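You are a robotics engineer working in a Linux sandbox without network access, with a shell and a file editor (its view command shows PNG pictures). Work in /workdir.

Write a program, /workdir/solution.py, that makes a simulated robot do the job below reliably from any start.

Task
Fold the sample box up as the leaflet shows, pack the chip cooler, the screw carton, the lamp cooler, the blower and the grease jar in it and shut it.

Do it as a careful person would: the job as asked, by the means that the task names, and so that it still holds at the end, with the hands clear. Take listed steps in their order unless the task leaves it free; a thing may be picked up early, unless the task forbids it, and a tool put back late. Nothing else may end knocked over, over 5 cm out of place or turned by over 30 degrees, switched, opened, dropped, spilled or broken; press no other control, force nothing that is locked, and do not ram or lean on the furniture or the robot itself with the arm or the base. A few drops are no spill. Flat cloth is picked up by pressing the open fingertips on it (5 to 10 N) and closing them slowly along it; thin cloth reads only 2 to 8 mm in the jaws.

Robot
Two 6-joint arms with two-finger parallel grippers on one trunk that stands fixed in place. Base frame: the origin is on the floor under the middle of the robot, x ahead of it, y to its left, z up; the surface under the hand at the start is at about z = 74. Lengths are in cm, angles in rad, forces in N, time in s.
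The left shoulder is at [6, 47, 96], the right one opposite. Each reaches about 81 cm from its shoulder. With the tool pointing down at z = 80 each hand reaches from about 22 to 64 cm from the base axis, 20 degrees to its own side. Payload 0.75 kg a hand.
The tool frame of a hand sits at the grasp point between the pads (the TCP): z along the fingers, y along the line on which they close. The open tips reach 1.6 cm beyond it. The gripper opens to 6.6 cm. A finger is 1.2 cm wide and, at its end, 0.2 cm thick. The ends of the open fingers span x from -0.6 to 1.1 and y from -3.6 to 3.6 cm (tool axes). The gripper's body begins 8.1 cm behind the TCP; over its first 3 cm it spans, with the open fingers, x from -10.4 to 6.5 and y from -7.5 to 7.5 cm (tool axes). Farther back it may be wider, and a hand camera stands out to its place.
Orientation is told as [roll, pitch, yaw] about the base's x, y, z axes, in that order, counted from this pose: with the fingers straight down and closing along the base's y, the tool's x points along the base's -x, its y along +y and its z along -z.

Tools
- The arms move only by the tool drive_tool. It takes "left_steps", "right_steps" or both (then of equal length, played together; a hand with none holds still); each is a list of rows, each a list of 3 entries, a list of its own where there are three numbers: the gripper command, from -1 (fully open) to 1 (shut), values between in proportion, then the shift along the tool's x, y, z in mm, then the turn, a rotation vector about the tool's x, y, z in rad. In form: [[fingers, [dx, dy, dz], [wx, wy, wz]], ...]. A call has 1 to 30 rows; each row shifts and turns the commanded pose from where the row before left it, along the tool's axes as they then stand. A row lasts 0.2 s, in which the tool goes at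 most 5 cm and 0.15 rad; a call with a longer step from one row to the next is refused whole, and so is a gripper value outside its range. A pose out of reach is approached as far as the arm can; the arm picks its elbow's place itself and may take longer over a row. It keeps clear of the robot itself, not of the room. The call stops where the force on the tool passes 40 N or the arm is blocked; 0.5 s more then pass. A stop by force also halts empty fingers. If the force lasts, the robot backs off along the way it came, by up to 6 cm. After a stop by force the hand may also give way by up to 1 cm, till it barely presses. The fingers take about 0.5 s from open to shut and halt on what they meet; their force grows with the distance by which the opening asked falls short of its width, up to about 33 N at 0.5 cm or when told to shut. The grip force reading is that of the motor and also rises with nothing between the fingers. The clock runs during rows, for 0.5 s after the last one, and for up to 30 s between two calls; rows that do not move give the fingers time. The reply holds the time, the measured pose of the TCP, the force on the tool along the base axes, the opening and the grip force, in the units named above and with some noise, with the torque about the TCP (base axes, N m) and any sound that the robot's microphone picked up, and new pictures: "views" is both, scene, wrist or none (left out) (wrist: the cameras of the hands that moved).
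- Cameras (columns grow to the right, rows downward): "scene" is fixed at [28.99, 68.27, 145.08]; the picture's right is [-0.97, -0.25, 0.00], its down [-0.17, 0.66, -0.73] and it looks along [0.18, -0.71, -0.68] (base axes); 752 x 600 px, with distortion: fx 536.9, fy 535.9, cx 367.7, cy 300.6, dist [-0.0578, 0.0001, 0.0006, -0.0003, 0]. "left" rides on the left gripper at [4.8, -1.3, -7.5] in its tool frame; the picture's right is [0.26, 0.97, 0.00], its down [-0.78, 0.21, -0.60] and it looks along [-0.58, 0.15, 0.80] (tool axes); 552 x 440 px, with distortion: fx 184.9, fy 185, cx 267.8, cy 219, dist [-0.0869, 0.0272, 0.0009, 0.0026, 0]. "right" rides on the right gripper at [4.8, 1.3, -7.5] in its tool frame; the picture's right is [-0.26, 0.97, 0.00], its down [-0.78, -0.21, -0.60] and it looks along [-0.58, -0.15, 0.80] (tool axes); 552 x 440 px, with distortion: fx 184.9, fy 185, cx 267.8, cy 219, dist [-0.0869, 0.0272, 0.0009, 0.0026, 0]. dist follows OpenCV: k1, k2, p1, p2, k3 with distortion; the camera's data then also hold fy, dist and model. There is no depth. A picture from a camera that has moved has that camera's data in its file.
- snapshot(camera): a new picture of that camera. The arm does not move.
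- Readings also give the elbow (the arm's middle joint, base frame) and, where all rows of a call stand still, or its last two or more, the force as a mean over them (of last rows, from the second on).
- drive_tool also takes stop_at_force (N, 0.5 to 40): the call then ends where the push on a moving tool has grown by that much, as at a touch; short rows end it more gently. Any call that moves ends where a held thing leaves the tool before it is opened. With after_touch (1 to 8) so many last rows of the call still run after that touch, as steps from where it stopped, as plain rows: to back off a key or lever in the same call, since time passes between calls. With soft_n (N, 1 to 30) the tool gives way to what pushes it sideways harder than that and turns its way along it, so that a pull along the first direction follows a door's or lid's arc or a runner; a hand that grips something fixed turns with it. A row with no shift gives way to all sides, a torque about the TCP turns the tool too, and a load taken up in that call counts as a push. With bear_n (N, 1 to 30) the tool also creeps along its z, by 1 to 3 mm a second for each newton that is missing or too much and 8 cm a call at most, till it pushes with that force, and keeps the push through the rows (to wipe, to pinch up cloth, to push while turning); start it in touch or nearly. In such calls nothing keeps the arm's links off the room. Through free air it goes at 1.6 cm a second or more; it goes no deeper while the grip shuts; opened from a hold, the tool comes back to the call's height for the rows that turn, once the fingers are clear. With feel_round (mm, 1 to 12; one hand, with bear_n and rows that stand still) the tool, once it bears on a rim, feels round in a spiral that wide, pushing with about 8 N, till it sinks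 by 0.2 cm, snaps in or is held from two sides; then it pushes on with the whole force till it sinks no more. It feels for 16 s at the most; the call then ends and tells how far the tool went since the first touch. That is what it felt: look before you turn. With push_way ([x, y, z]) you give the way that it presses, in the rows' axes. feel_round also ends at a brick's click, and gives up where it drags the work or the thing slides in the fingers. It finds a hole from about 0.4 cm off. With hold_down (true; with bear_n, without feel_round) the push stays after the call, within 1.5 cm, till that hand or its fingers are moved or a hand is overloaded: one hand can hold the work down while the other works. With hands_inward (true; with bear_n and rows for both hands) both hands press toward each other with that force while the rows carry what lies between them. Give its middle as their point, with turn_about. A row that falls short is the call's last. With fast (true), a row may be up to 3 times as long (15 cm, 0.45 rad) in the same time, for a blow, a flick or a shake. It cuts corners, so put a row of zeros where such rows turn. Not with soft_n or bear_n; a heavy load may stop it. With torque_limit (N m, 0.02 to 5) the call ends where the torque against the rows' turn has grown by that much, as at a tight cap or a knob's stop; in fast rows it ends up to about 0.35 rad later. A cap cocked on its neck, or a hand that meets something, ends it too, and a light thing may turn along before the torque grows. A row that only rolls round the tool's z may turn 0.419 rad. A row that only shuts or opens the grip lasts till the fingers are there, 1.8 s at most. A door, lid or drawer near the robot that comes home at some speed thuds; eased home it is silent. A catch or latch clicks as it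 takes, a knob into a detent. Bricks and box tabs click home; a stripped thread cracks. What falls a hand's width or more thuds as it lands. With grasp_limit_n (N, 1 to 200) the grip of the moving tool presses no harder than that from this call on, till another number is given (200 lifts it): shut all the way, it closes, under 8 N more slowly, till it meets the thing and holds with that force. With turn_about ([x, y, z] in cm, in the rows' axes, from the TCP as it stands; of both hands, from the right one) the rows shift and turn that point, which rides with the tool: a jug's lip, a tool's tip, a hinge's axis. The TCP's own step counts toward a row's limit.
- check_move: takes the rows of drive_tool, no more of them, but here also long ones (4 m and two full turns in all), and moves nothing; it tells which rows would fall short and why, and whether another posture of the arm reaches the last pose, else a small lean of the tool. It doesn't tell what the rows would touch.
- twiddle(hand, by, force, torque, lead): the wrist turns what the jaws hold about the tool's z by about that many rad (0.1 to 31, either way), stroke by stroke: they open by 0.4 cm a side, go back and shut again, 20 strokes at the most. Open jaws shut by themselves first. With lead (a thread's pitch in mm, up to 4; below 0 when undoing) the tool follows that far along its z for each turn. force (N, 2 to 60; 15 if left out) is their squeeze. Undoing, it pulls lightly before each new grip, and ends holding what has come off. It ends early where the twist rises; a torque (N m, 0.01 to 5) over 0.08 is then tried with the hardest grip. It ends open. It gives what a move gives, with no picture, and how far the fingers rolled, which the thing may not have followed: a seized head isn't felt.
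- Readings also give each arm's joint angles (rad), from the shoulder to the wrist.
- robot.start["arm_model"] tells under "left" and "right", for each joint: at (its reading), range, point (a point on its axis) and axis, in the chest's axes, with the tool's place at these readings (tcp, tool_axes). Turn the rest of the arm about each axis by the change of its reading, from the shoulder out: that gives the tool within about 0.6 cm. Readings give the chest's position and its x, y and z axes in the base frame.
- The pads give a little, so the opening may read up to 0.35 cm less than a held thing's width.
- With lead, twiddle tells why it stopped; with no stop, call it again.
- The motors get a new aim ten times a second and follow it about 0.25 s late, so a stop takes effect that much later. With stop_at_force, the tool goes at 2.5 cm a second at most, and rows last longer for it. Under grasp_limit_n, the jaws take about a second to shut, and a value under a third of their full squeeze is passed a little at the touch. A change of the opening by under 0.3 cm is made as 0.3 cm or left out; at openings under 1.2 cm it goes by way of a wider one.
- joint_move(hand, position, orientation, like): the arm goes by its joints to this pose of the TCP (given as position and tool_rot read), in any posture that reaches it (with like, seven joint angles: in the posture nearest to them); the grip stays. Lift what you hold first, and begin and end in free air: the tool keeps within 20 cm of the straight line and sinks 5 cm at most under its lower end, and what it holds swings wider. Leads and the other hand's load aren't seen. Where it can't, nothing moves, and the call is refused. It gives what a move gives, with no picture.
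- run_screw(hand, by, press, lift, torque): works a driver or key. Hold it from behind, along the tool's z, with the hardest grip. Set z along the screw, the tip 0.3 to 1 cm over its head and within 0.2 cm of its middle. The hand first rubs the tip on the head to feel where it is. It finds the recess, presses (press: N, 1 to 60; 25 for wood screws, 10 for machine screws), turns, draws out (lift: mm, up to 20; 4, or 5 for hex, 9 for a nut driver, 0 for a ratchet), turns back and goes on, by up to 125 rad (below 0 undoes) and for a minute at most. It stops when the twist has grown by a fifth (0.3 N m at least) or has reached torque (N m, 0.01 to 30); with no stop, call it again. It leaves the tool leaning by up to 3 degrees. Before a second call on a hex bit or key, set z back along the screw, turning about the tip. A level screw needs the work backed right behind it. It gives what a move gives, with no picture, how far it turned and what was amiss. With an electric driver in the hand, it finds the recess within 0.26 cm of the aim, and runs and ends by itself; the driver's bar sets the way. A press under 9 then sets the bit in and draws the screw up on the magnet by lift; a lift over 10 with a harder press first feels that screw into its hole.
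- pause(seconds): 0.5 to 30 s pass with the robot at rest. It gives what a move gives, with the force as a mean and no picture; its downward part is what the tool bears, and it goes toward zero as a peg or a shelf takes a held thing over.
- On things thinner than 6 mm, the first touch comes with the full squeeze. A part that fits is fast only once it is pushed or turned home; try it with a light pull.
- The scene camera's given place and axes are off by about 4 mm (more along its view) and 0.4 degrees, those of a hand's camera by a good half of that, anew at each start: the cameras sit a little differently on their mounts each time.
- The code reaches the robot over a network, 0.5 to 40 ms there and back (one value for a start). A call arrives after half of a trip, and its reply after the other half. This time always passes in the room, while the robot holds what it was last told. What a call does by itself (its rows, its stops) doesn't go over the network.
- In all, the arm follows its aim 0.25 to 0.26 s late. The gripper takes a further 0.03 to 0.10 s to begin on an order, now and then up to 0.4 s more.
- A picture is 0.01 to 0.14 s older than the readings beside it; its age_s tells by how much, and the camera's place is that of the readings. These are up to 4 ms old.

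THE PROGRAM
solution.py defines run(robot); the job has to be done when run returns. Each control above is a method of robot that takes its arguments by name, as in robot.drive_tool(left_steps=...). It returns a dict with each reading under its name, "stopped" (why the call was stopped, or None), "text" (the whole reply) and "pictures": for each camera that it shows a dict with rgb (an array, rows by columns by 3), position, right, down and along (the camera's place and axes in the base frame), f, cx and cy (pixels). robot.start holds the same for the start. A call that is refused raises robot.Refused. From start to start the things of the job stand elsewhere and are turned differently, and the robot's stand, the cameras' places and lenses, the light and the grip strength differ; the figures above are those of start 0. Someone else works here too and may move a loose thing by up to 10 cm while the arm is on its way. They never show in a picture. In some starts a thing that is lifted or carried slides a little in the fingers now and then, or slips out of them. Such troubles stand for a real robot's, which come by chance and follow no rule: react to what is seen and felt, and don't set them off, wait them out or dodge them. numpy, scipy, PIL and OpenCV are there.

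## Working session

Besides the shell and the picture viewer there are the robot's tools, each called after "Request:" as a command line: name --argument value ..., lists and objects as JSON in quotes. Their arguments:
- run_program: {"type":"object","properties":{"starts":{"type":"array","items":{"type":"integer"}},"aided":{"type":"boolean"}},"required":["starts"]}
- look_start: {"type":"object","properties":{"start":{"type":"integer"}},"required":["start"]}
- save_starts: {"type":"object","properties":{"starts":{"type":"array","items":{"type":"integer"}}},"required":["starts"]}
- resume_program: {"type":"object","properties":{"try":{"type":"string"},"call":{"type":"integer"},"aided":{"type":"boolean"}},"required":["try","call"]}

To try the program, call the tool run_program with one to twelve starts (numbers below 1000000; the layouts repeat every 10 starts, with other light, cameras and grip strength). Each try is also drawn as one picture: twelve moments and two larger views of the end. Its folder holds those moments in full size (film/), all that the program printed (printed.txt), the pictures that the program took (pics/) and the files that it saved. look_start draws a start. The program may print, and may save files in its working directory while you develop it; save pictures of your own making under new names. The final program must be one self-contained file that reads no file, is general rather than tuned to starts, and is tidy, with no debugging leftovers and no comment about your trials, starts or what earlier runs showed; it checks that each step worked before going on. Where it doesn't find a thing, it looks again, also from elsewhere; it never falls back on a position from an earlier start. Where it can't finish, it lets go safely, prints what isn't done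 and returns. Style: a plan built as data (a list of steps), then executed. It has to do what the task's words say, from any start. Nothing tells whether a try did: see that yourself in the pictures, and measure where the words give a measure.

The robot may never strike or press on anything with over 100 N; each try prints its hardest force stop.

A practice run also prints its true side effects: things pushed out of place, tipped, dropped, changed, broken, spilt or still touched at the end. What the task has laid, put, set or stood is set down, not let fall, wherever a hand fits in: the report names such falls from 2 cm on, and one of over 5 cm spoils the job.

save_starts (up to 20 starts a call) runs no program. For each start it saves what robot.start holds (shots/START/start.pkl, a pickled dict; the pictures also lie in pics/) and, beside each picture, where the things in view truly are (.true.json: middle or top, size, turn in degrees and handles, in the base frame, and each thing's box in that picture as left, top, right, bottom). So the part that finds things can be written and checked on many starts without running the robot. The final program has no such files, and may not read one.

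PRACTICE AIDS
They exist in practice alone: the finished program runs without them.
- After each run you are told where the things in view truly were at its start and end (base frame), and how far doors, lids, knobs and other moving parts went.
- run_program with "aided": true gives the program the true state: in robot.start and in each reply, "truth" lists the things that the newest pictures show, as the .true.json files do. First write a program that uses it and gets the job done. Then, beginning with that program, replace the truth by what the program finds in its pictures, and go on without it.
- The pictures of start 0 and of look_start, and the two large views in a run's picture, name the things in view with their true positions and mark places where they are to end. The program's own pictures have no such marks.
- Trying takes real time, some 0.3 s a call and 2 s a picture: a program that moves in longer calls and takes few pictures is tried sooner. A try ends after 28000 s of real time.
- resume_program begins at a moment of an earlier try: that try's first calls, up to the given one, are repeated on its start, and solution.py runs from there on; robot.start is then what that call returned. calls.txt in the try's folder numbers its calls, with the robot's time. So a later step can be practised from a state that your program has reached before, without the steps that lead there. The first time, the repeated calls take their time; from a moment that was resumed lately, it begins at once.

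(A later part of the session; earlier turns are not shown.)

```bash
cd /workdir/dev; cat arm.py; cat dbg.py; cat plan.py
```

```text
TIP = np.array([0.38, 0.0, 1.6])
OPEN = 6.6


def grip(width):
    return float(np.clip(1 - 2 * width / OPEN, -1, 1))


class Arm:
    """One arm: follows paths given for its true pose, allowing for sag, friction and calibration."""
    SAG = np.array([0, 5.1, 2.4, 2.4, 2.8, 0]) * 1e-3
    DRAG = np.array([2.7, 6.8, 2.5, 4.0, 3.5, 3.0]) * 1e-3
    STIFF = np.array([167.0, 250, 240, 67, 170, 20])
    LOAD_DRAG = np.array([0, 2.7, 2.8, 0, 2.0, 0]) * 1e-3

    def __init__(s, start, hand):
        s.hand, s.chain = hand, Chain(start, hand)
        s.side = 1 if s.chain.S[1] > 0 else -1
        s.offsets, s.shift, s.mount = np.zeros(6), np.zeros(3), np.eye(4)
        s.width, s.push, s.finger = OPEN, np.zeros(3), 0
        s.bias, s.unsure = np.zeros((2, 6)), True
        s.update(start)
        s.cmd, s.q_aim, s.way = s.read.copy(), s.q.copy(), np.zeros(6)

    def update(s, r):
        s.read = read_pose(r, s.hand)
        s.q = s.chain.ik(s.read, s.chain.read(r[s.hand + '_joint angles']))[0]
        s.gap, s.force = r[s.hand + '_grip_width'], np.array(r[s.hand + '_force'])

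    def true(s, q):
        T = s.chain.fk(q + s.offsets)
        T[:3, 3] += s.shift
        return T

    def joints(s, T, near):
        q, over = s.chain.ik(pose(T[:3, :3], T[:3, 3] - s.shift), near)
        return q - s.offsets, over

    @property
    def now(s):
        return s.true(s.q)

    @property
    def aim(s):
        return s.true(s.q_aim)

    def weight(s, q):
        E, W, T, A = s.chain.links(q)
        u, f, z = (E - s.chain.S) / s.chain.L[0], (W - E) / s.chain.L[1], T[:3, 2] - 0.4 * T[:3, 0]
        arms = np.array([z, 3.7 * u + 2.1 * f + z, 2.1 * f + z, z, z, z])
        return np.sum(A * np.cross(arms, [0, 0, -1.0]), 1)

    def lag(s, q, way):
        g = s.weight(q)
        learnt = s.bias[0] * (1 + way) / 2 + s.bias[1] * (1 - way) / 2
        return s.SAG * g - way * (s.DRAG + s.LOAD_DRAG * np.abs(g)) + learnt

    def give(s, q, F, gap):
        """How far the joints give under a force at the fingertip that touches."""
        J, tip = s.chain.jacobian(q), s.chain.fk(q)[:3, :3] @ (TIP + [0, s.finger * gap / 2, 0])
        return (J[:3].T @ F + J[3:].T @ np.cross(tip, F)) / 100 / s.STIFF

    def pressing(s, T, F):
        """The pose to aim at so that the shut fingertips, held up at T, press with force F."""
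        q = s.joints(T, None)[0]
        return s.true(q + s.give(q, np.array(F, float), 0))

    def rows(s, poses, widths, pushes):
        out, at = [], s.q_aim
        for T, w, F in zip(poses, widths, pushes):
            q, _ = s.joints(T, s.q_aim)
            moved = np.abs(q - at) > 0.0015
            s.way = np.where(moved, np.sign(q - at), s.way)
            at = np.where(moved, q, at)
            relief = 1 - np.array([0, 0.5, 0, 0, 0, 0]) * min(1.0, -F[2] / 12)
            C = s.chain.fk(q - s.lag(q, s.way * relief) + s.give(q, F, w or s.gap))
            out.append((grip(w), C))
            s.q_aim, s.width, s.push = q, w, F
        return out

    def learn(s):
        miss = np.clip(s.q - s.q_aim, -0.012, 0.012)
        s.bias[0] += 0.15 * miss * (s.way > 0) * [1, 1, 1, 0, 1, 0]
        s.bias[1] += 0.15 * miss * (s.way < 0) * [1, 1, 1, 0, 1, 0]


def span(A, B, speed, turn=None):
    """Rows needed from A to B at this speed (cm a row)."""
    D = inv(A) @ B
    return max(np.linalg.norm(D[:3, 3]) / speed, np.linalg.norm(logr(D[:3, :3])) / (turn or min(0.11, 0.08 * speed)))


class Rig:
    def __init__(s, robot):
        s.robot, s.last = robot, robot.start
        s.arms = {h: Arm(robot.start, h) for h in HANDS}
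        s.left, s.right = s.arms['left'], s.arms['right']
        s.clicks = 0

    def move(s, paths, speed=2.0, width=None, push=None, free=False, views=None, rest=0, laden=False, **options):
        """Takes one or both hands through their lists of poses (of equal length) together."""
        paths = {a: [a.aim] + list(p if isinstance(p, list) else [p]) for a, p in paths.items()}
        count, times = len(next(iter(paths.values()))), []
        for k in range(count - 1):
            n = max(1, math.ceil(max(span(p[k], p[k + 1], speed) for p in paths.values()) - 1e-6))
            times += [(k, (i + 1) / n) for i in range(n)]
        goals, shares = {}, np.minimum(1, np.arange(1, len(times) + rest + 1) / len(times))
        times += times[-1:] * rest
        for a, p in paths.items():
            w = [a.width] + list(width) if np.ndim(width) else [a.width if width is None else width] * count
            F = np.asarray((push or {}).get(a, a.push), float)
            goals[a] = a.rows([blend(p[k], p[k + 1], t) for k, t in times], [w[k] + t * (w[k + 1] - w[k]) for k, t in times],
                              [a.push + t * (F - a.push) for t in shares])
        r = s.play(goals, views, laden, options)
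        if free and not r['stopped']:
            for a in paths:
                a.learn()
        return r

    def play(s, goals, views, laden, options):
        """Sends each hand's (grip, commanded pose) goals as rows; only a laden hand heeds a thing leaving its jaws."""
        done, total = 0, len(next(iter(goals.values())))
        for call in range(total + 3):
            steps, at, index = {a: [] for a in goals}, {a: a.cmd for a in goals}, []
            for k in range(done, total):
                n = math.ceil(max(span(at[a], g[k][1], 4.9, 0.147) for a, g in goals.items()) + 1e-9)
                if len(index) + n > 30:
                    break
                for a, g in goals.items():
                    way = [blend(at[a], g[k][1], i / n) for i in range(n + 1)]
                    steps[a] += [row(g[k][0], A, B) for A, B in zip(way, way[1:])]
                    at[a] = way[-1]
                index += [k] * n
            done, idle = index[-1] + 1, {a: a.read for a in s.arms.values() if a not in goals}
            r = s.take(s.robot.drive_tool(**{a.hand + '_steps': rows for a, rows in steps.items()}, **options,
                                          **({'views': views} if views and done == total else {})))
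            short = [a for a in goals if any(k.startswith(a.hand + ' hand out of reach') for k in r)]
            for a in goals:
                a.cmd, a.unsure = (a.read.copy(), True) if r['stopped'] else (at[a], a.unsure)
            for a in idle if r['stopped'] else ():
                s.renew(a, idle[a])
            if r['stopped'] and 'left the tool' in r['stopped'] and not laden:
                done = index[int(re.search(r'row (\d+)', r['stopped'])[1]) - 1]
            elif r['stopped'] or short:
                for a in goals:
                    a.q_aim, a.way, a.push, a.width = a.q.copy(), np.zeros(6), np.zeros(3), a.gap
                for a in short:
                    s.settle(a)
                return dict(r, stopped=r['stopped'] or 'out of reach')
            if done == total:
                break
        return r

    def dwell(s, seconds):
        """Holds still: a crease that is kept bent for some seconds springs back less."""
        return s.take(s.robot.pause(seconds=seconds))

    def relax(s, arm):
        """Makes the pose that a hand has got to its aim, so that it stops straining against what it holds."""
        arm.q_aim = arm.q.copy()
        s.move({arm: arm.aim}, rest=1)

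    def insist(s, arm, limit, rounds=2):
        """Pushes harder, up to a limit, while a load keeps the fingertips from their aim; returns how far off they stay."""
        for k in range(rounds + 1):
            miss = xf(arm.aim, TIP) - xf(arm.now, TIP)
            if np.linalg.norm(miss) < 0.25 or k == rounds:
                return np.linalg.norm(miss)
            yields = np.array([xf(arm.true(arm.q + arm.give(arm.q, F, 0)), TIP) - xf(arm.now, TIP) for F in np.eye(3)]).T
            F = arm.push + np.linalg.solve(yields, miss)
            s.move({arm: arm.aim}, push={arm: F * min(1, limit / np.linalg.norm(F))}, rest=1)

    def renew(s, a, measured):
        """Gives an idle hand its commanded pose back, which a stop of the other hand has set to the measured one."""
        way = [blend(measured, a.cmd, t) for t in np.linspace(0, 1, 4)]
        r = s.take(s.robot.drive_tool(**{a.hand + '_steps': [row(grip(a.width), A, B) for A, B in zip(way, way[1:])]}))
        if r['stopped']:
            a.cmd, a.unsure = a.read.copy(), True

    def settle(s, a):
        """Pins down the commanded pose, which the readings only trail."""
        e = Rot.from_matrix(a.read[:3, :3] @ R0).as_euler('xyz')
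        a.cmd = a.read.copy()
        try:
            s.take(s.robot.joint_move(hand=a.hand, position=[float(v) for v in a.cmd[:3, 3]], orientation=[float(v) for v in e]))
        except s.robot.Refused:
            return
        a.q_aim, a.way, a.push, a.unsure = a.q.copy(), np.zeros(6), np.zeros(3), False

    def take(s, r):
        s.last = r
        for a in s.arms.values():
            a.update(r)
        s.clicks += r.get('heard', '').count('click')
        return r


def tip_pose(R, p, tip=TIP):
    return pose(R, np.asarray(p, float) - R @ tip)


def lean(az, tilt):
    az, tilt = rad(az), rad(tilt)
    return np.array([math.sin(tilt) * math.cos(az), math.sin(tilt) * math.sin(az), -math.cos(tilt)])
import pickle,base64,zlib
TN={'near':'left side','far':'right side','near_front':'left front ear','far_front':'right front ear','near_back':'left back ear','far_back':'right back ear','front':'front wall','rim':'wall top','inner':'inner wall','back':'back wall','lid':'lid','near_wing':'left lid wing','far_wing':'right lid wing','tuck':'lid flap'}
TQ=np.zeros(15); TB=[0,0,0]; SHOTS=[]; BENCH=[]
def tq(r):
    for t in r.get('truth',[]):
        if t['name']=='sample box': TB[:]=[*t['centre'][:2],t['yaw']]
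        for k,v in TN.items():
            if t['name']=='sample box '+v: TQ[IX[k]]=t['now']
    return TQ
SH=dict(zip(NAMES,'B n f nF fF nB fB F R I K L nW fW T'.split()))
def angles(q): return ' '.join(f"{SH[n]}{v:.0f}" for n,v in zip(NAMES,q) if abs(v)>1)
LINES=[]; TEXT=[]
def note(*a):
    line=f"{BENCH[0].rig.last['time_s']:.0f} "+' '.join(map(str,a)); LINES.append(line)

def seen(s,sights,count,share,tries):
    q=tq(s.rig.robot.lasttruth); b=s.box.state
    note(f"look#{len(SHOTS)} {count} {share:.2f}{'' if tries==1 else ' x%d'%tries} {np.round(b[:3],1)} {angles(b[3:])} | d{np.round(b[:3]-TB,1)} {angles(q)}")
    SHOTS.append(dict(state=b.copy(),doubt=s.box.doubt.copy(),truth=(list(TB),q.copy()),views=[dict(png=cv2.imencode('.png',v.view.rgb)[1],T=v.view.T,K=v.view.K,d=v.view.d) for v in sights]))
def spotted(s,view,name,place,quality):
    t=[t for t in s.rig.robot.lasttruth.get('truth',[]) if t['name']==name]
    if SPOT: note('see',view.arm.hand[0] if view.arm else 's',name[:4],f'{quality:.2f}',None if place is None else np.round(place,1),*([np.round(t[0]['centre'],1),t[0]['yaw'],'tilt%s'%t[0].get('tilt')] if t else []))
SPOT=False
def tell(s,a,H,flip,tag):
    T=inv(H)@a.now; i,o=[xf(T,[.38,k*flip*a.gap/2,1.6])[::2] for k in(-1,1)]; r=s.rig.last
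    note(f"{tag} {np.round(i,1)} {np.round(o,1)} gap{a.gap} g{r[a.hand+'_grip_force']} F{np.round(a.force)}",angles(tq(r)),np.round(TB,1),'STOP' if r['stopped'] else '')
def torques(s,a,tag):
    r=s.rig.last; J=a.chain.jacobian(a.q); tau=J[:3].T@a.force/100+J[3:].T@np.array(r[a.hand+'_torque']); qc=a.chain.ik(a.cmd,a.q)[0]
    note(tag,'tau',np.round(tau,2),'K*dq',np.round((a.q-qc)*a.STIFF,2),'g',np.round(a.weight(a.q)[1:5],1),'way',a.way,'lever',np.round(J[2,1:3]),'err',np.round((a.q-a.q_aim)*1e3))
def where(s,a,tag):
    r=s.rig.last; B=inv(s.box.pose)
    note(f"{tag} {a.hand[0]} tip{np.round(xf(B@a.now,TIP),1)} err{np.round(xf(B@a.now,TIP)-xf(B@a.aim,TIP),1)} gap{a.gap} g{r[a.hand+'_grip_force']} F{np.round(a.force)}"+(f" o{s.other(a).force[2]:.0f}/{s.other(a).read[2,3]:.2f}" if s.other(a).push.any() else ''),angles(tq(r)),np.round(TB,1),'STOP' if r['stopped'] else '')
class Spy:
    def __init__(s,robot): s.robot=robot; s.start=robot.start; s.Refused=robot.Refused; s.lasttruth={}
    def __getattr__(s,k):
        f=getattr(s.robot,k)
        def call(**kw):
            r=f(**kw)
            if 'truth' in r: s.lasttruth=r; tq(r)
            if r.get('stopped'): note('STOP',r['stopped'][:90])
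            odd={a:b for a,b in r.items() if a not in s.start and a not in('stopped','truth','text','pictures','taken','stops so far') and 'mean' not in a and 'allow' not in a and not a.startswith('stopped')}
            if odd: note('ODD',k,str(odd)[:250])
            return r
        return call
def dump(o):
    if isinstance(o,(Arm,Rig,Bench,Box,Chain)): return {'@':type(o).__name__,**{k:dump(v) for k,v in o.__dict__.items() if k not in('robot','last','left','right','arms')}}
    return o
def checkpoint(s,k):
    pickle.dump(dict(step=k,time=s.rig.last['time_s'],bench=dump(s),arms={h:dump(a) for h,a in s.rig.arms.items()},TQ=TQ,TB=TB),open(f'ck{k}.pkl','wb'))
def load(d):
    if isinstance(d,dict) and '@' in d:
        o=object.__new__(Job if d['@']=='Job' else globals()[d['@']]); o.__dict__.update({k:load(v) for k,v in d.items() if k!='@'}); return o
    return d
def restore(robot,blob):
    c=pickle.loads(zlib.decompress(base64.b64decode(blob))); s=load(c['bench']); g=s.rig
    g.robot,g.last,g.arms=robot,robot.start,{h:load(a) for h,a in c['arms'].items()}
    s.goods=getattr(s,'goods',{})
    g.clicks=getattr(g,'clicks',0); s.left,s.right=g.left,g.right=g.arms['left'],g.arms['right']; TQ[:]=c['TQ']; TB[:]=c['TB']
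    for a in g.arms.values(): a.update(robot.start); a.finger=0; a.unsure=bool(np.abs(a.push).sum()==0 and (a.width>6 or a.now[2,3]>84))
    return s,c['step']
def run(robot):
    np.set_printoptions(suppress=True,linewidth=200)
    robot=Spy(robot)
    s,k0=restore(robot,BLOB) if BLOB else (Job(robot),0)
    BENCH[:]=[s]; SHOTS.clear(); LINES.clear()
    try:
        for k,(name,*args) in list(enumerate(PLAN))[k0:UNTIL]:
            note('==',k,name,*args); getattr(s,name)(*args); checkpoint(s,k+1)
    except Failed as e: print('FAILED',e)
    finally:
        pickle.dump(SHOTS,open('shots.pkl','wb')); open('notes.txt','w').write('\n'.join(LINES)+'\n')
        if VERBOSE: print('\n'.join(LINES[-3:]))
class Job(Closer):
    def release(s):
        s.unhold(s.right)
        s.park(s.left)


CREASE, NEAR, FAR = (41, 9, -22), (44, 21, 4), (39, 21, 2)
ENDS, FRONT, SEAT, LID = (40, 10, 0), (39, 4, -5), (42, 1, -15), (41, -1, 0)
PLAN = [
    ('survey',),
    ('find_goods',),
    ('take_blank', (CREASE, NEAR)),
    ('crease_far', CREASE),
    ('turn_side', 'near', NEAR, FAR),
    ('lift_far', 44, FAR),
    ('turn_side', 'far', FAR),
    ('move_box', ENDS),
    ('fold_ears', 'front', 88),
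    ('fold_ears', 'back', 88),
    ('set_upright', 'far'),
    ('raise_front', FRONT),
    ('roll_front',),
    ('seat_front', SEAT),
    ('raise_lid', LID),
    ('fold_flap', 'near_wing', 84),
    ('fold_flap', 'far_wing', 84),
    ('fold_flap', 'tuck', 45),
    ('release',),
    ('pack', 'chip cooler'),
    ('pack', 'screw carton'),
    ('pack', 'lamp cooler'),
    ('pack', 'blower'),
    ('pack', 'grease jar'),
    ('lower_lid',),
    ('tuck_in',),
]
```

```bash
cd /workdir/dev; cat job.py hold.py room.py
```

```text
class Failed(Exception):
    pass


class Bench:
    """The robot at its table: getting about, calibrating and keeping track of the box."""

    def __init__(s, robot):
        s.rig = Rig(robot)
        s.left, s.right = s.rig.left, s.rig.right
        s.box, s.scene, s.goods = None, None, {}

    def other(s, arm):
        return s.right if arm is s.left else s.left

    def things(s, without=()):
        """Points on the box and the loose things, without the named panels and things."""
        box = [skin(s.box.frames(), without)] if s.box else []
        return np.vstack([[[0, 0, 0]]] + box + [good_points(n, place) for n, place in s.goods.items() if n not in without])

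    def go(s, arm, goal, width=None, margin=1.5, **options):
        """Takes a hand to a pose through free air, by way of higher poses where the direct way isn't clear."""
        if arm.unsure:
            s.rig.settle(arm)
        things, start, best = s.things(), arm.aim, (-np.inf, None)
        gaps = {arm.width, arm.width if width is None else width}
        inward = unit(arm.chain.S - start[:3, 3]) * [1, 1, 0]
        for h, back in ((0, 0), (5, 0), (10, 0), (16, 0), (10, 10), (20, 12)):
            via = [pose(T[:3, :3], raised(T, h)[:3, 3] + back * inward) for T in (start, goal)] if h else []
            q = [arm.q_aim] + [arm.joints(T, None)[0] for T in via + [goal]]
            path = []
            for a, b in zip(q, q[1:]):
                n = 1 + int(span(arm.true(a), arm.true(b), 3.0) + 2 * np.abs(b - a).max())
                path += list(np.linspace(a, b, n + 1)[1:])
            room = [min(clearance(arm, c, g, things, s.other(arm)) for g in gaps) for c in path]
            worth = min(room) - min(margin, room[-1] - 0.1, clearance(arm, q[0], arm.width, things, s.other(arm)) - 0.1)
            if worth > best[0]:
                best = worth, path
            if worth >= 0:
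                break
        if best[0] < -0.5:
            note('tight way', round(best[0], 1))
        return s.rig.move({arm: [arm.true(c) for c in best[1]]}, **{'speed': 4.0, 'free': True, 'width': width, **options})

    def park(s, arm, **options):
        return s.go(arm, tip_pose(frame(lean(0, 0), [0, 1, 0]), [33, 44 * arm.side, 96]), **options)

    def view(s, camera):
        """A picture from a hand's camera or the scene's, placed as calibrated."""
        arm = s.rig.arms.get(camera)
        view = View(s.rig.robot.snapshot(camera=camera)['pictures'][camera], arm)
        if arm:
            view.T = arm.now @ view.seat @ arm.mount
        elif s.scene is not None:
            view.T = s.scene
        return view

    def survey_poses(s, arm, count):
        """Easy poses over the blank that differ as much as may be in their joint angles."""
        rng, options = np.random.default_rng(1), []
        for p in rng.uniform([-12, 5 * arm.side - 13, 6, -180, 0, -180], [12, 5 * arm.side + 13 + 8 * (arm.side > 0), 12, 180, 40, 180], (700, 6)):
            T = tip_pose(frame(lean(p[3], p[4]), lean(p[5], 90)), xf(s.box.pose, p[:3]))
            ahead = units(xf(inv(T), xf(s.box.pose, FLAT)) - [4.8, 0, -7.5])
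            if strain(arm, T) < 0.4 and np.sum((ahead[:, 2] > 0.6) & (ahead[:, 0] > -0.55)) > 80:
                options.append((T, arm.joints(T, None)[0] * [3, 3, 3, 1.5, 2, 1]))
        chosen = [options[0]]
        while len(chosen) < count:
            chosen.append(max(options, key=lambda o: min(np.linalg.norm(o[1] - c[1]) for c in chosen)))
        return [T for T, q in sorted(chosen, key=lambda o: o[1][5])]

    def survey(s):
        """Finds the flat blank and, by looking at it from many poses, how the arms differ from their readings."""
        for arm in (s.left, s.right):
            s.park(arm, width=OPEN)
        for attempt in range(4):
            s.scene, s.box = None, None
            scene = s.view('scene')
            s.box = Box(find_blank(scene))
            first = sight_blank(scene, s.box.pose, 0.005)
            if not first:
                continue
            sights, fingers = [(scene, *first)], []
            for arm in (s.right, s.left):
                views = []
                for T in s.survey_poses(arm, 8):
                    s.go(arm, T, margin=3, rest=1)
                    views.append(s.view(arm.hand))
                    seen = sight_blank(views[-1], s.box.pose, 0.1)
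                    sights += [(views[-1], *seen)] if seen else []
                fingers.append((views[0], sight_fingers(views)))
                s.park(arm)
            last = sight_blank(s.view('scene'), s.box.pose, 0.005)
            still = last and np.abs(xf(last[0] @ inv(first[0]), FLAT) - FLAT)[:, :2].max() < 0.4
            note('survey', [sum(v.arm is a for v, *_ in sights) for a in (s.left, s.right)], still)
            if still and all(sum(v.arm is a for v, *_ in sights) >= 5 for a in (s.left, s.right)):
                s.box = Box(calibrate([s.left, s.right], sights, fingers, s.box.state[:3]))
                s.scene = s.box.pose @ first[0]
                return
        raise Failed('the flat box was not found')

    def look(s, *arms, slid=1.0):
        """Updates the box's place and angles from the scene's camera and those of the given hands."""
        sights = [Sight(s.view(c)) for c in ['scene'] + [a.hand for a in arms]]
        before, tries = (s.box.state.copy(), s.box.doubt.copy()), []
        for doubt, shift in [(slid, (0, 0))] + [(3.0, (x, y)) for x in (0, -6, 6) for y in (0, -6, 6)]:
            s.box.state, s.box.doubt = before[0].copy(), before[1].copy()
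            s.box.state[:2] += shift
            count, share = s.box.fit(sights, doubt)
            tries.append((count, share, s.box.state, s.box.doubt))
            if slid <= 0.5 or (share > 0.6 and count > 120):
                break
        count, share, s.box.state, s.box.doubt = max(tries, key=lambda t: t[0])
        seen(s, sights, count, share, len(tries))
        return share

    def floor(s, spot):
        x, y, _ = xf(inv(s.box.pose), [*spot, TABLE])
        return TABLE + CARD * (abs(x) < HX and abs(y) < HY)

    def sight_goods(s, view, names=GOODS):
        """Takes over the places of the things that a picture shows well, and returns their names."""
        found = []
        for name in names:
            (place, quality), period = find_good(view, name, s.floor), GOODS[name].period
            if quality > 0.7:
                before = s.goods.get(name, place)[3]
                place[3] = before + (period and (place[3] - before + period / 2) % period - period / 2)
                s.goods[name] = place
                found.append(name)
            spotted(s, view, name, place, quality)
        return found

    def search(s, name):
        """Looks for a thing whose place isn't known, first from where the hand is and then from other places."""
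        arm = s.right
        for spot in [None, None] + [(44, -24), (*(s.box.state[:2] - [4, 6]),), (52, -28), (38, -30), (46, -14), (34, -14), (48, -40)]:
            if name in s.goods:
                return
            if spot is not None:
                azimuth = math.degrees(math.atan2(*(spot - arm.chain.S[:2])[::-1]))
                s.go(arm, tip_pose(frame(lean(azimuth, 15), lean(azimuth + 90, 90)), [*spot, TABLE + 15]), rest=1, width=OPEN)
            elif arm.width < OPEN:
                s.rig.move({arm: arm.aim}, width=OPEN, rest=2)
            for camera in ('right', 'scene'):
                s.sight_goods(s.view(camera), [n for n in GOODS if n not in s.goods])
        if name not in s.goods:
            raise Failed(f'the {name} was not found')

    def find_goods(s):
        s.sight_goods(s.view('scene'))
        for name in GOODS:
            s.search(name)
        s.park(s.right)
FLIPS = (1, -1)
FLOOR = CARD / 2


def gap_for(width, angle, u, lean):
    """The opening at which jaws astride a crease hold its flap at this angle."""
    a, p = rad(angle), rad(lean)
    along, normal, closing = np.array([[math.cos(a), math.sin(a)], [math.sin(a), -math.cos(a)], [math.cos(p), math.sin(p)]])
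    tip = np.array([u, FLOOR + 0.2 * max(0.0, closing[1])])
    if angle < 90 + lean:
        return (width * along + CARD / 2 * normal - tip) @ closing
    return (CARD / 2 - tip @ normal) / (closing @ normal)


def bend_for(rest):
    """How far a crease has to be bent so that it springs back to this angle."""
    return 15 + rest / 0.6


def rest_after(bend):
    return 0.6 * (bend - 15)


class Holder(Bench):
    """Holding the box down, and taking and moving it by a wall."""

    def slants(s, arm, at, tilts, turns=(-50, -25, 0, 25, 50), step=45):
        """Ways of pointing a hand at a place, from about the side of its shoulder."""
        azimuth = math.degrees(math.atan2(*(at - arm.chain.S)[1::-1]))
        return [frame(lean(azimuth + turn, tilt), lean(azimuth + turn + roll, 90)) for tilt in tilts for turn in turns for roll in range(0, 360, step)]

    def press_pose(s, arm, options, work, things):
        """Which of these poses keeps shut fingers best clear of the things and of the other hand's poses, and its cost."""
        other = s.other(arm)
        swept = np.vstack([np.vstack([xf(T, hand_points(other.side)), arm_line(other, other.joints(T, None)[0])]) for T in work])

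        def cost(T):
            return strain(arm, T, things) + short_of(body_gap(T, arm.side, swept), 6, 1.5) + short_of(finger_gap(T, 0, things), 1.2, 0.7) + \
                short_of(cdist(arm_line(arm, arm.joints(T, None)[0]), swept).min(), 10, 2) + 3 * (1 + T[2, 2])
        T = min(options, key=cost)
        note('press', arm.hand, round(cost(T), 1), 'tilt', round(math.degrees(math.acos(-T[2, 2]))), 'gap', round(body_gap(T, arm.side, things), 1))
        return T

    def press(s, arm, T, force=20):
        """Presses the card on the table with shut fingertips, at a pose that rides with the box."""
        T = inv(s.box.pose) @ T
        s.go(arm, raised(s.box.pose @ T, 8), width=0, rest=1)
        s.look(arm)
        T = s.box.pose @ T
        T = raised(T, 0.5 * abs(T[2, 0]) + 0.2 * abs(T[2, 1]))
        s.rig.move({arm: raised(T, 1.0)}, free=True)
        s.rig.move({arm: T}, speed=0.4)
        s.rig.move({arm: [T] * 3}, push={arm: [0, 0, -force]})
        where(s, arm, 'held')

    def hold(s, arm, y, work):
        """Holds the box down by its floor, clear of the other hand's poses."""
        options = [tip_pose(R, p) for p in xf(s.box.pose, [[x, y, FLOOR] for x in (-2, 1)]) for R in s.slants(arm, p, (10, 22, 34))]
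        s.press(arm, s.press_pose(arm, options, work, s.things(['base'])))

    def unhold(s, arm):
        if arm.push.any():
            s.rig.move({arm: [arm.aim] * 2}, push={arm: [0, 0, 0]})
            s.rig.move({arm: raised(arm.aim, 8)})

    def wall_grip(s, name, at, flip, slant, depth):
        """Tool pose with the jaws on either face of a wall that stands at an angle, slanting along it."""
        lean = np.clip(s.box[name] - 60, -25, 0)
        R = ry(-rad(lean)) @ rotv([rad(slant), 0, 0]) @ frame([0, 0, -1], [flip, 0, 0])
        return crease(s.box.frames(), name, at) @ tip_pose(R, ry(-rad(lean)) @ [-0.3 * (name == 'front'), 0, depth + 0.01 * abs(slant)])

    def handles(s, *names):
        return [(n, at, flip, slant) for n in names if s.box[n] > 24 for at in (-4.5, -2, 0, 2, 4.5) for flip in FLIPS for slant in (-24, -12, 0, 12, 24)]

    def take_wall(s, arm, names, cost=lambda handle, T: 0.0, depth=1.9):
        """Pinches one of the named walls, in the way that costs least."""
        other, things = s.other(arm), s.things(names + ['rim', 'inner'] * ('front' in names))

        def total(handle):
            T = s.wall_grip(*handle, depth)
            return strain(arm, T, things) + crowding(arm, T, other, [other.aim]) + 0.02 * handle[1] ** 2 + (handle[3] / 30) ** 2 + cost(handle, T)
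        best = min(s.handles(*names), key=total)
        note('take', best, round(total(best), 1))
        s.go(arm, backed(s.wall_grip(*best, depth), 7), width=OPEN, rest=1)
        s.look(arm)
        T = s.wall_grip(*best, depth)
        s.rig.move({arm: T}, speed=1.5)
        s.rig.move({arm: [T] * 6}, width=np.linspace(5.5, 0, 6), grasp_limit_n=200, rest=1)
        where(s, arm, 'took')
        if s.box[best[0]] < rest_after(65):
            s.box.expect(best[0], rest_after(65), 8)
        return best, T

    def leave_wall(s, arm):
        s.rig.move({arm: arm.aim}, width=5, grasp_limit_n=200, push={arm: [0, 0, 0]}, rest=1)
        s.rig.move({arm: backed(arm.aim, 7)}, width=OPEN, rest=1)

    def moved_with_box(s, T, place):
        return box_pose(*place) @ inv(s.box.pose) @ T

    def drag(s, arm, place):
        """Draws the box, which this hand has pinched, over the table to a place."""
        goal = s.moved_with_box(arm.aim, place)
        s.rig.move({arm: [raised(arm.aim, 0.4), raised(goal, 0.4), goal]}, speed=2.0, rest=1)
        s.box.state[:3] = place
        s.box.state[:2] += arm.now[:2, 3] - goal[:2, 3]

    def tipped(s, T, angle):
        """Where a pose that rides with the box lies when the box is tipped about its far edge."""
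        hinge = crease(s.box.frames(), 'far', 0)
        return hinge @ pose(ry(rad(angle)), [0, 0, 0]) @ inv(hinge) @ T

    def bent(s, name, T, angle):
        """Where a pose that rides with a side lies when that is bent further."""
        hinge = crease(s.box.frames(), name, 0)
        return hinge @ pose(ry(-rad(angle)), [0, 0, 0]) @ inv(hinge) @ T

    def carry(s, place, slack=(1.5, 1.5, 4)):
        """Takes the box by a standing side and draws it to a place."""
        arm = s.left
        for attempt in range(3 if s.handles('near', 'far') else 0):
            if (np.abs(s.box.state[:3] - place) < slack).all():
                return True
            s.take_wall(arm, ['near', 'far'], lambda handle, T: 2 * effort(arm, [T, s.moved_with_box(T, place)]))
            s.drag(arm, place)
            s.leave_wall(arm)
            s.look(arm, slid=2.0)
        return (np.abs(s.box.state[:3] - place) < [3, 3, 6]).all()

    def move_box(s, place):
        if not s.carry(place):
            raise Failed('the box could not be moved to where the hands reach it')
STAND_X, STAND_Z, LEAFLET_X = 18.3, 83.3, 66.0


def hand_boxes(side):
    """The hand behind its fingers as boxes in the tool frame: rail, camera, drive housing, wrist."""
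    return np.array([[[-2.5, -7.5, -9.5], [2.0, 7.5, -7.0]],
                     [[2.0, -1.4 * side - 1, -9.0], [6.4, -1.4 * side + 1, -6.8]],
                     [[-11.5, -2.3, -12.5], [-2.0, 2.3, -8.5]],
                     [[-3.0, -3.2, -22.0], [3.0, 3.2, -9.5]]])


def hand_points(side):
    return np.array([lo + (hi - lo) * np.array(k) / 2 for lo, hi in hand_boxes(side) for k in np.ndindex(3, 3, 3)])


def body_gap(T, side, P):
    """How far points stay from the hand's body; below zero they are inside it."""
    Q = xf(inv(T), P)[:, None]
    lo, hi = hand_boxes(side).transpose(1, 0, 2)
    out = np.maximum(lo - Q, Q - hi)
    return (np.linalg.norm(np.maximum(out, 0), axis=2) + np.minimum(out.max(2), 0)).min()


def finger_gap(T, gap, P):
    """About how far points stay from the fingers; below zero they are inside one."""
    x, y, z = xf(inv(T), P).T
    back = 1.6 - z
    return np.max([-back, back - 9, gap / 2 - np.abs(y), 0.94 * (np.abs(y) - gap / 2 - np.minimum(0.2 + 0.36 * back, 2.4)),
                   0.96 * (np.abs(x - 0.38) - np.minimum(0.53 + 0.3 * back, 2.5))], 0).min()


def panel_points(pitch=1.0):
    out = [np.c_[EDGES[:, :3]]]
    for i, P in enumerate(OUTLINES):
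        G = np.stack(np.meshgrid(*[np.arange(a + pitch / 2, b, pitch) for a, b in zip(P.min(0), P.max(0))]), -1).reshape(-1, 2)
        G = G[within(P, G)]
        out.append(np.c_[np.full(len(G), i), G])
    return np.vstack(out)


SKIN = panel_points()


def skin(F, without=()):
    """Points all over the box for panel frames F, leaving out the named panels."""
    S = SKIN[~np.isin(SKIN[:, 0], [IX.get(n, -1) for n in without])]
    M = F[S[:, 0].astype(int)]
    return M[:, :3, 0] * S[:, 1:2] + M[:, :3, 1] * S[:, 2:3] + M[:, :3, 3]


def short_of(value, wanted, unit=1.0):
    return max(0.0, (wanted - value) / unit) ** 2


def strain(arm, T, things=None):
    """How awkward a pose is for an arm: about 1 for each limit that it comes near."""
    q, over = arm.joints(T, None)
    P = xf(T, hand_points(arm.side))
    cost = short_of(-over, 9, 3) + short_of(q[4], 0.4, 0.15) + short_of(1.9, q[4], 0.15) + short_of(1.1, q[1], 0.07)
    cost += short_of(2.7, abs(q[5]), 0.2) + short_of(1.6, abs(q[3]), 0.6) + short_of(room_gap(P), 2.5, 1)
    if things is not None:
        cost += short_of(body_gap(T, arm.side, things), 2, 1)
    return cost


def effort(arm, poses, things=None):
    """The mean strain along a path, and much more where a wrist joint would have to pass its end."""
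    turns = np.diff([arm.joints(T, None)[0] for T in poses], axis=0)
    return np.mean([strain(arm, T, things) for T in poses]) + 20 * np.any(np.abs(turns) > 3.0)


def room_gap(P):
    """How far points stay from the table, the robot's stand and the leaflet."""
    x, y, z = P.T
    leaflet = np.maximum(np.abs(y) - 23, 0.9 * (LEAFLET_X + 0.4 * (z - TABLE) - x))
    return np.min([z - TABLE, np.maximum(x - STAND_X, z - STAND_Z), leaflet])


def arm_line(arm, q):
    """Points along the forearm and the hand."""
    E, W, T, _ = arm.chain.links(q + arm.offsets)
    return np.vstack([np.linspace(E, W, 8), np.linspace(W, xf(T, [0, 0, -9]), 4)[1:]])


def crowding(arm, T, other, poses):
    """About 1 where an arm at this pose comes too near the other arm at any of its poses."""
    swept = np.vstack([np.vstack([xf(P, hand_points(other.side)), arm_line(other, other.joints(P, None)[0])]) for P in poses])
    return short_of(body_gap(T, arm.side, swept), 5, 1.5) + short_of(cdist(arm_line(arm, arm.joints(T, None)[0]), swept).min(), 10, 2)


def clearance(arm, q, gap, things, other):
    """The least distance of an arm from the room, the given points and the other arm."""
    T, line = arm.true(q), arm_line(arm, q)
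    P = xf(T, np.vstack([hand_points(arm.side), [[0.38, y * gap / 2, 1.6] for y in (-1, 1)]]))
    Q = np.vstack([xf(other.aim, hand_points(other.side)), other.aim[:3, 3]])
    far = arm_line(other, other.q_aim)
    return min(room_gap(P), body_gap(T, arm.side, things), finger_gap(T, gap, things), cdist(line[:8], things).min() - 4,
               body_gap(T, arm.side, Q) - 2, body_gap(T, arm.side, far) - 5, cdist(line, far).min() - 10)


def crease(F, name, at):
    """Frame on a crease: x runs out along the flat flap, z is the normal of the panel it hangs on."""
    parent, p, d, _ = PANELS[name]
    return F[IX[parent]] @ pose(rz(math.atan2(d[1], d[0])), (p[0], at, 0) if d[0] else (at, p[1], 0))


def astride(H, u, w, lean, gap, flip, finger=-1, slant=0):
    """Tool pose with the jaws across a crease, leaning inward, the inner (-1) or outer (1) fingertip at (u, w)."""
    R = ry(-rad(lean)) @ rotv([rad(slant), 0, 0]) @ frame([0, 0, -1], [flip, 0, 0])
    w += 0.55 * abs(math.sin(rad(slant)))
    w += 0.2 * max(0.0, -finger * math.sin(rad(lean)))
    return H @ tip_pose(R, [u, 0, w], TIP + [0, finger * flip * gap / 2, 0])
```

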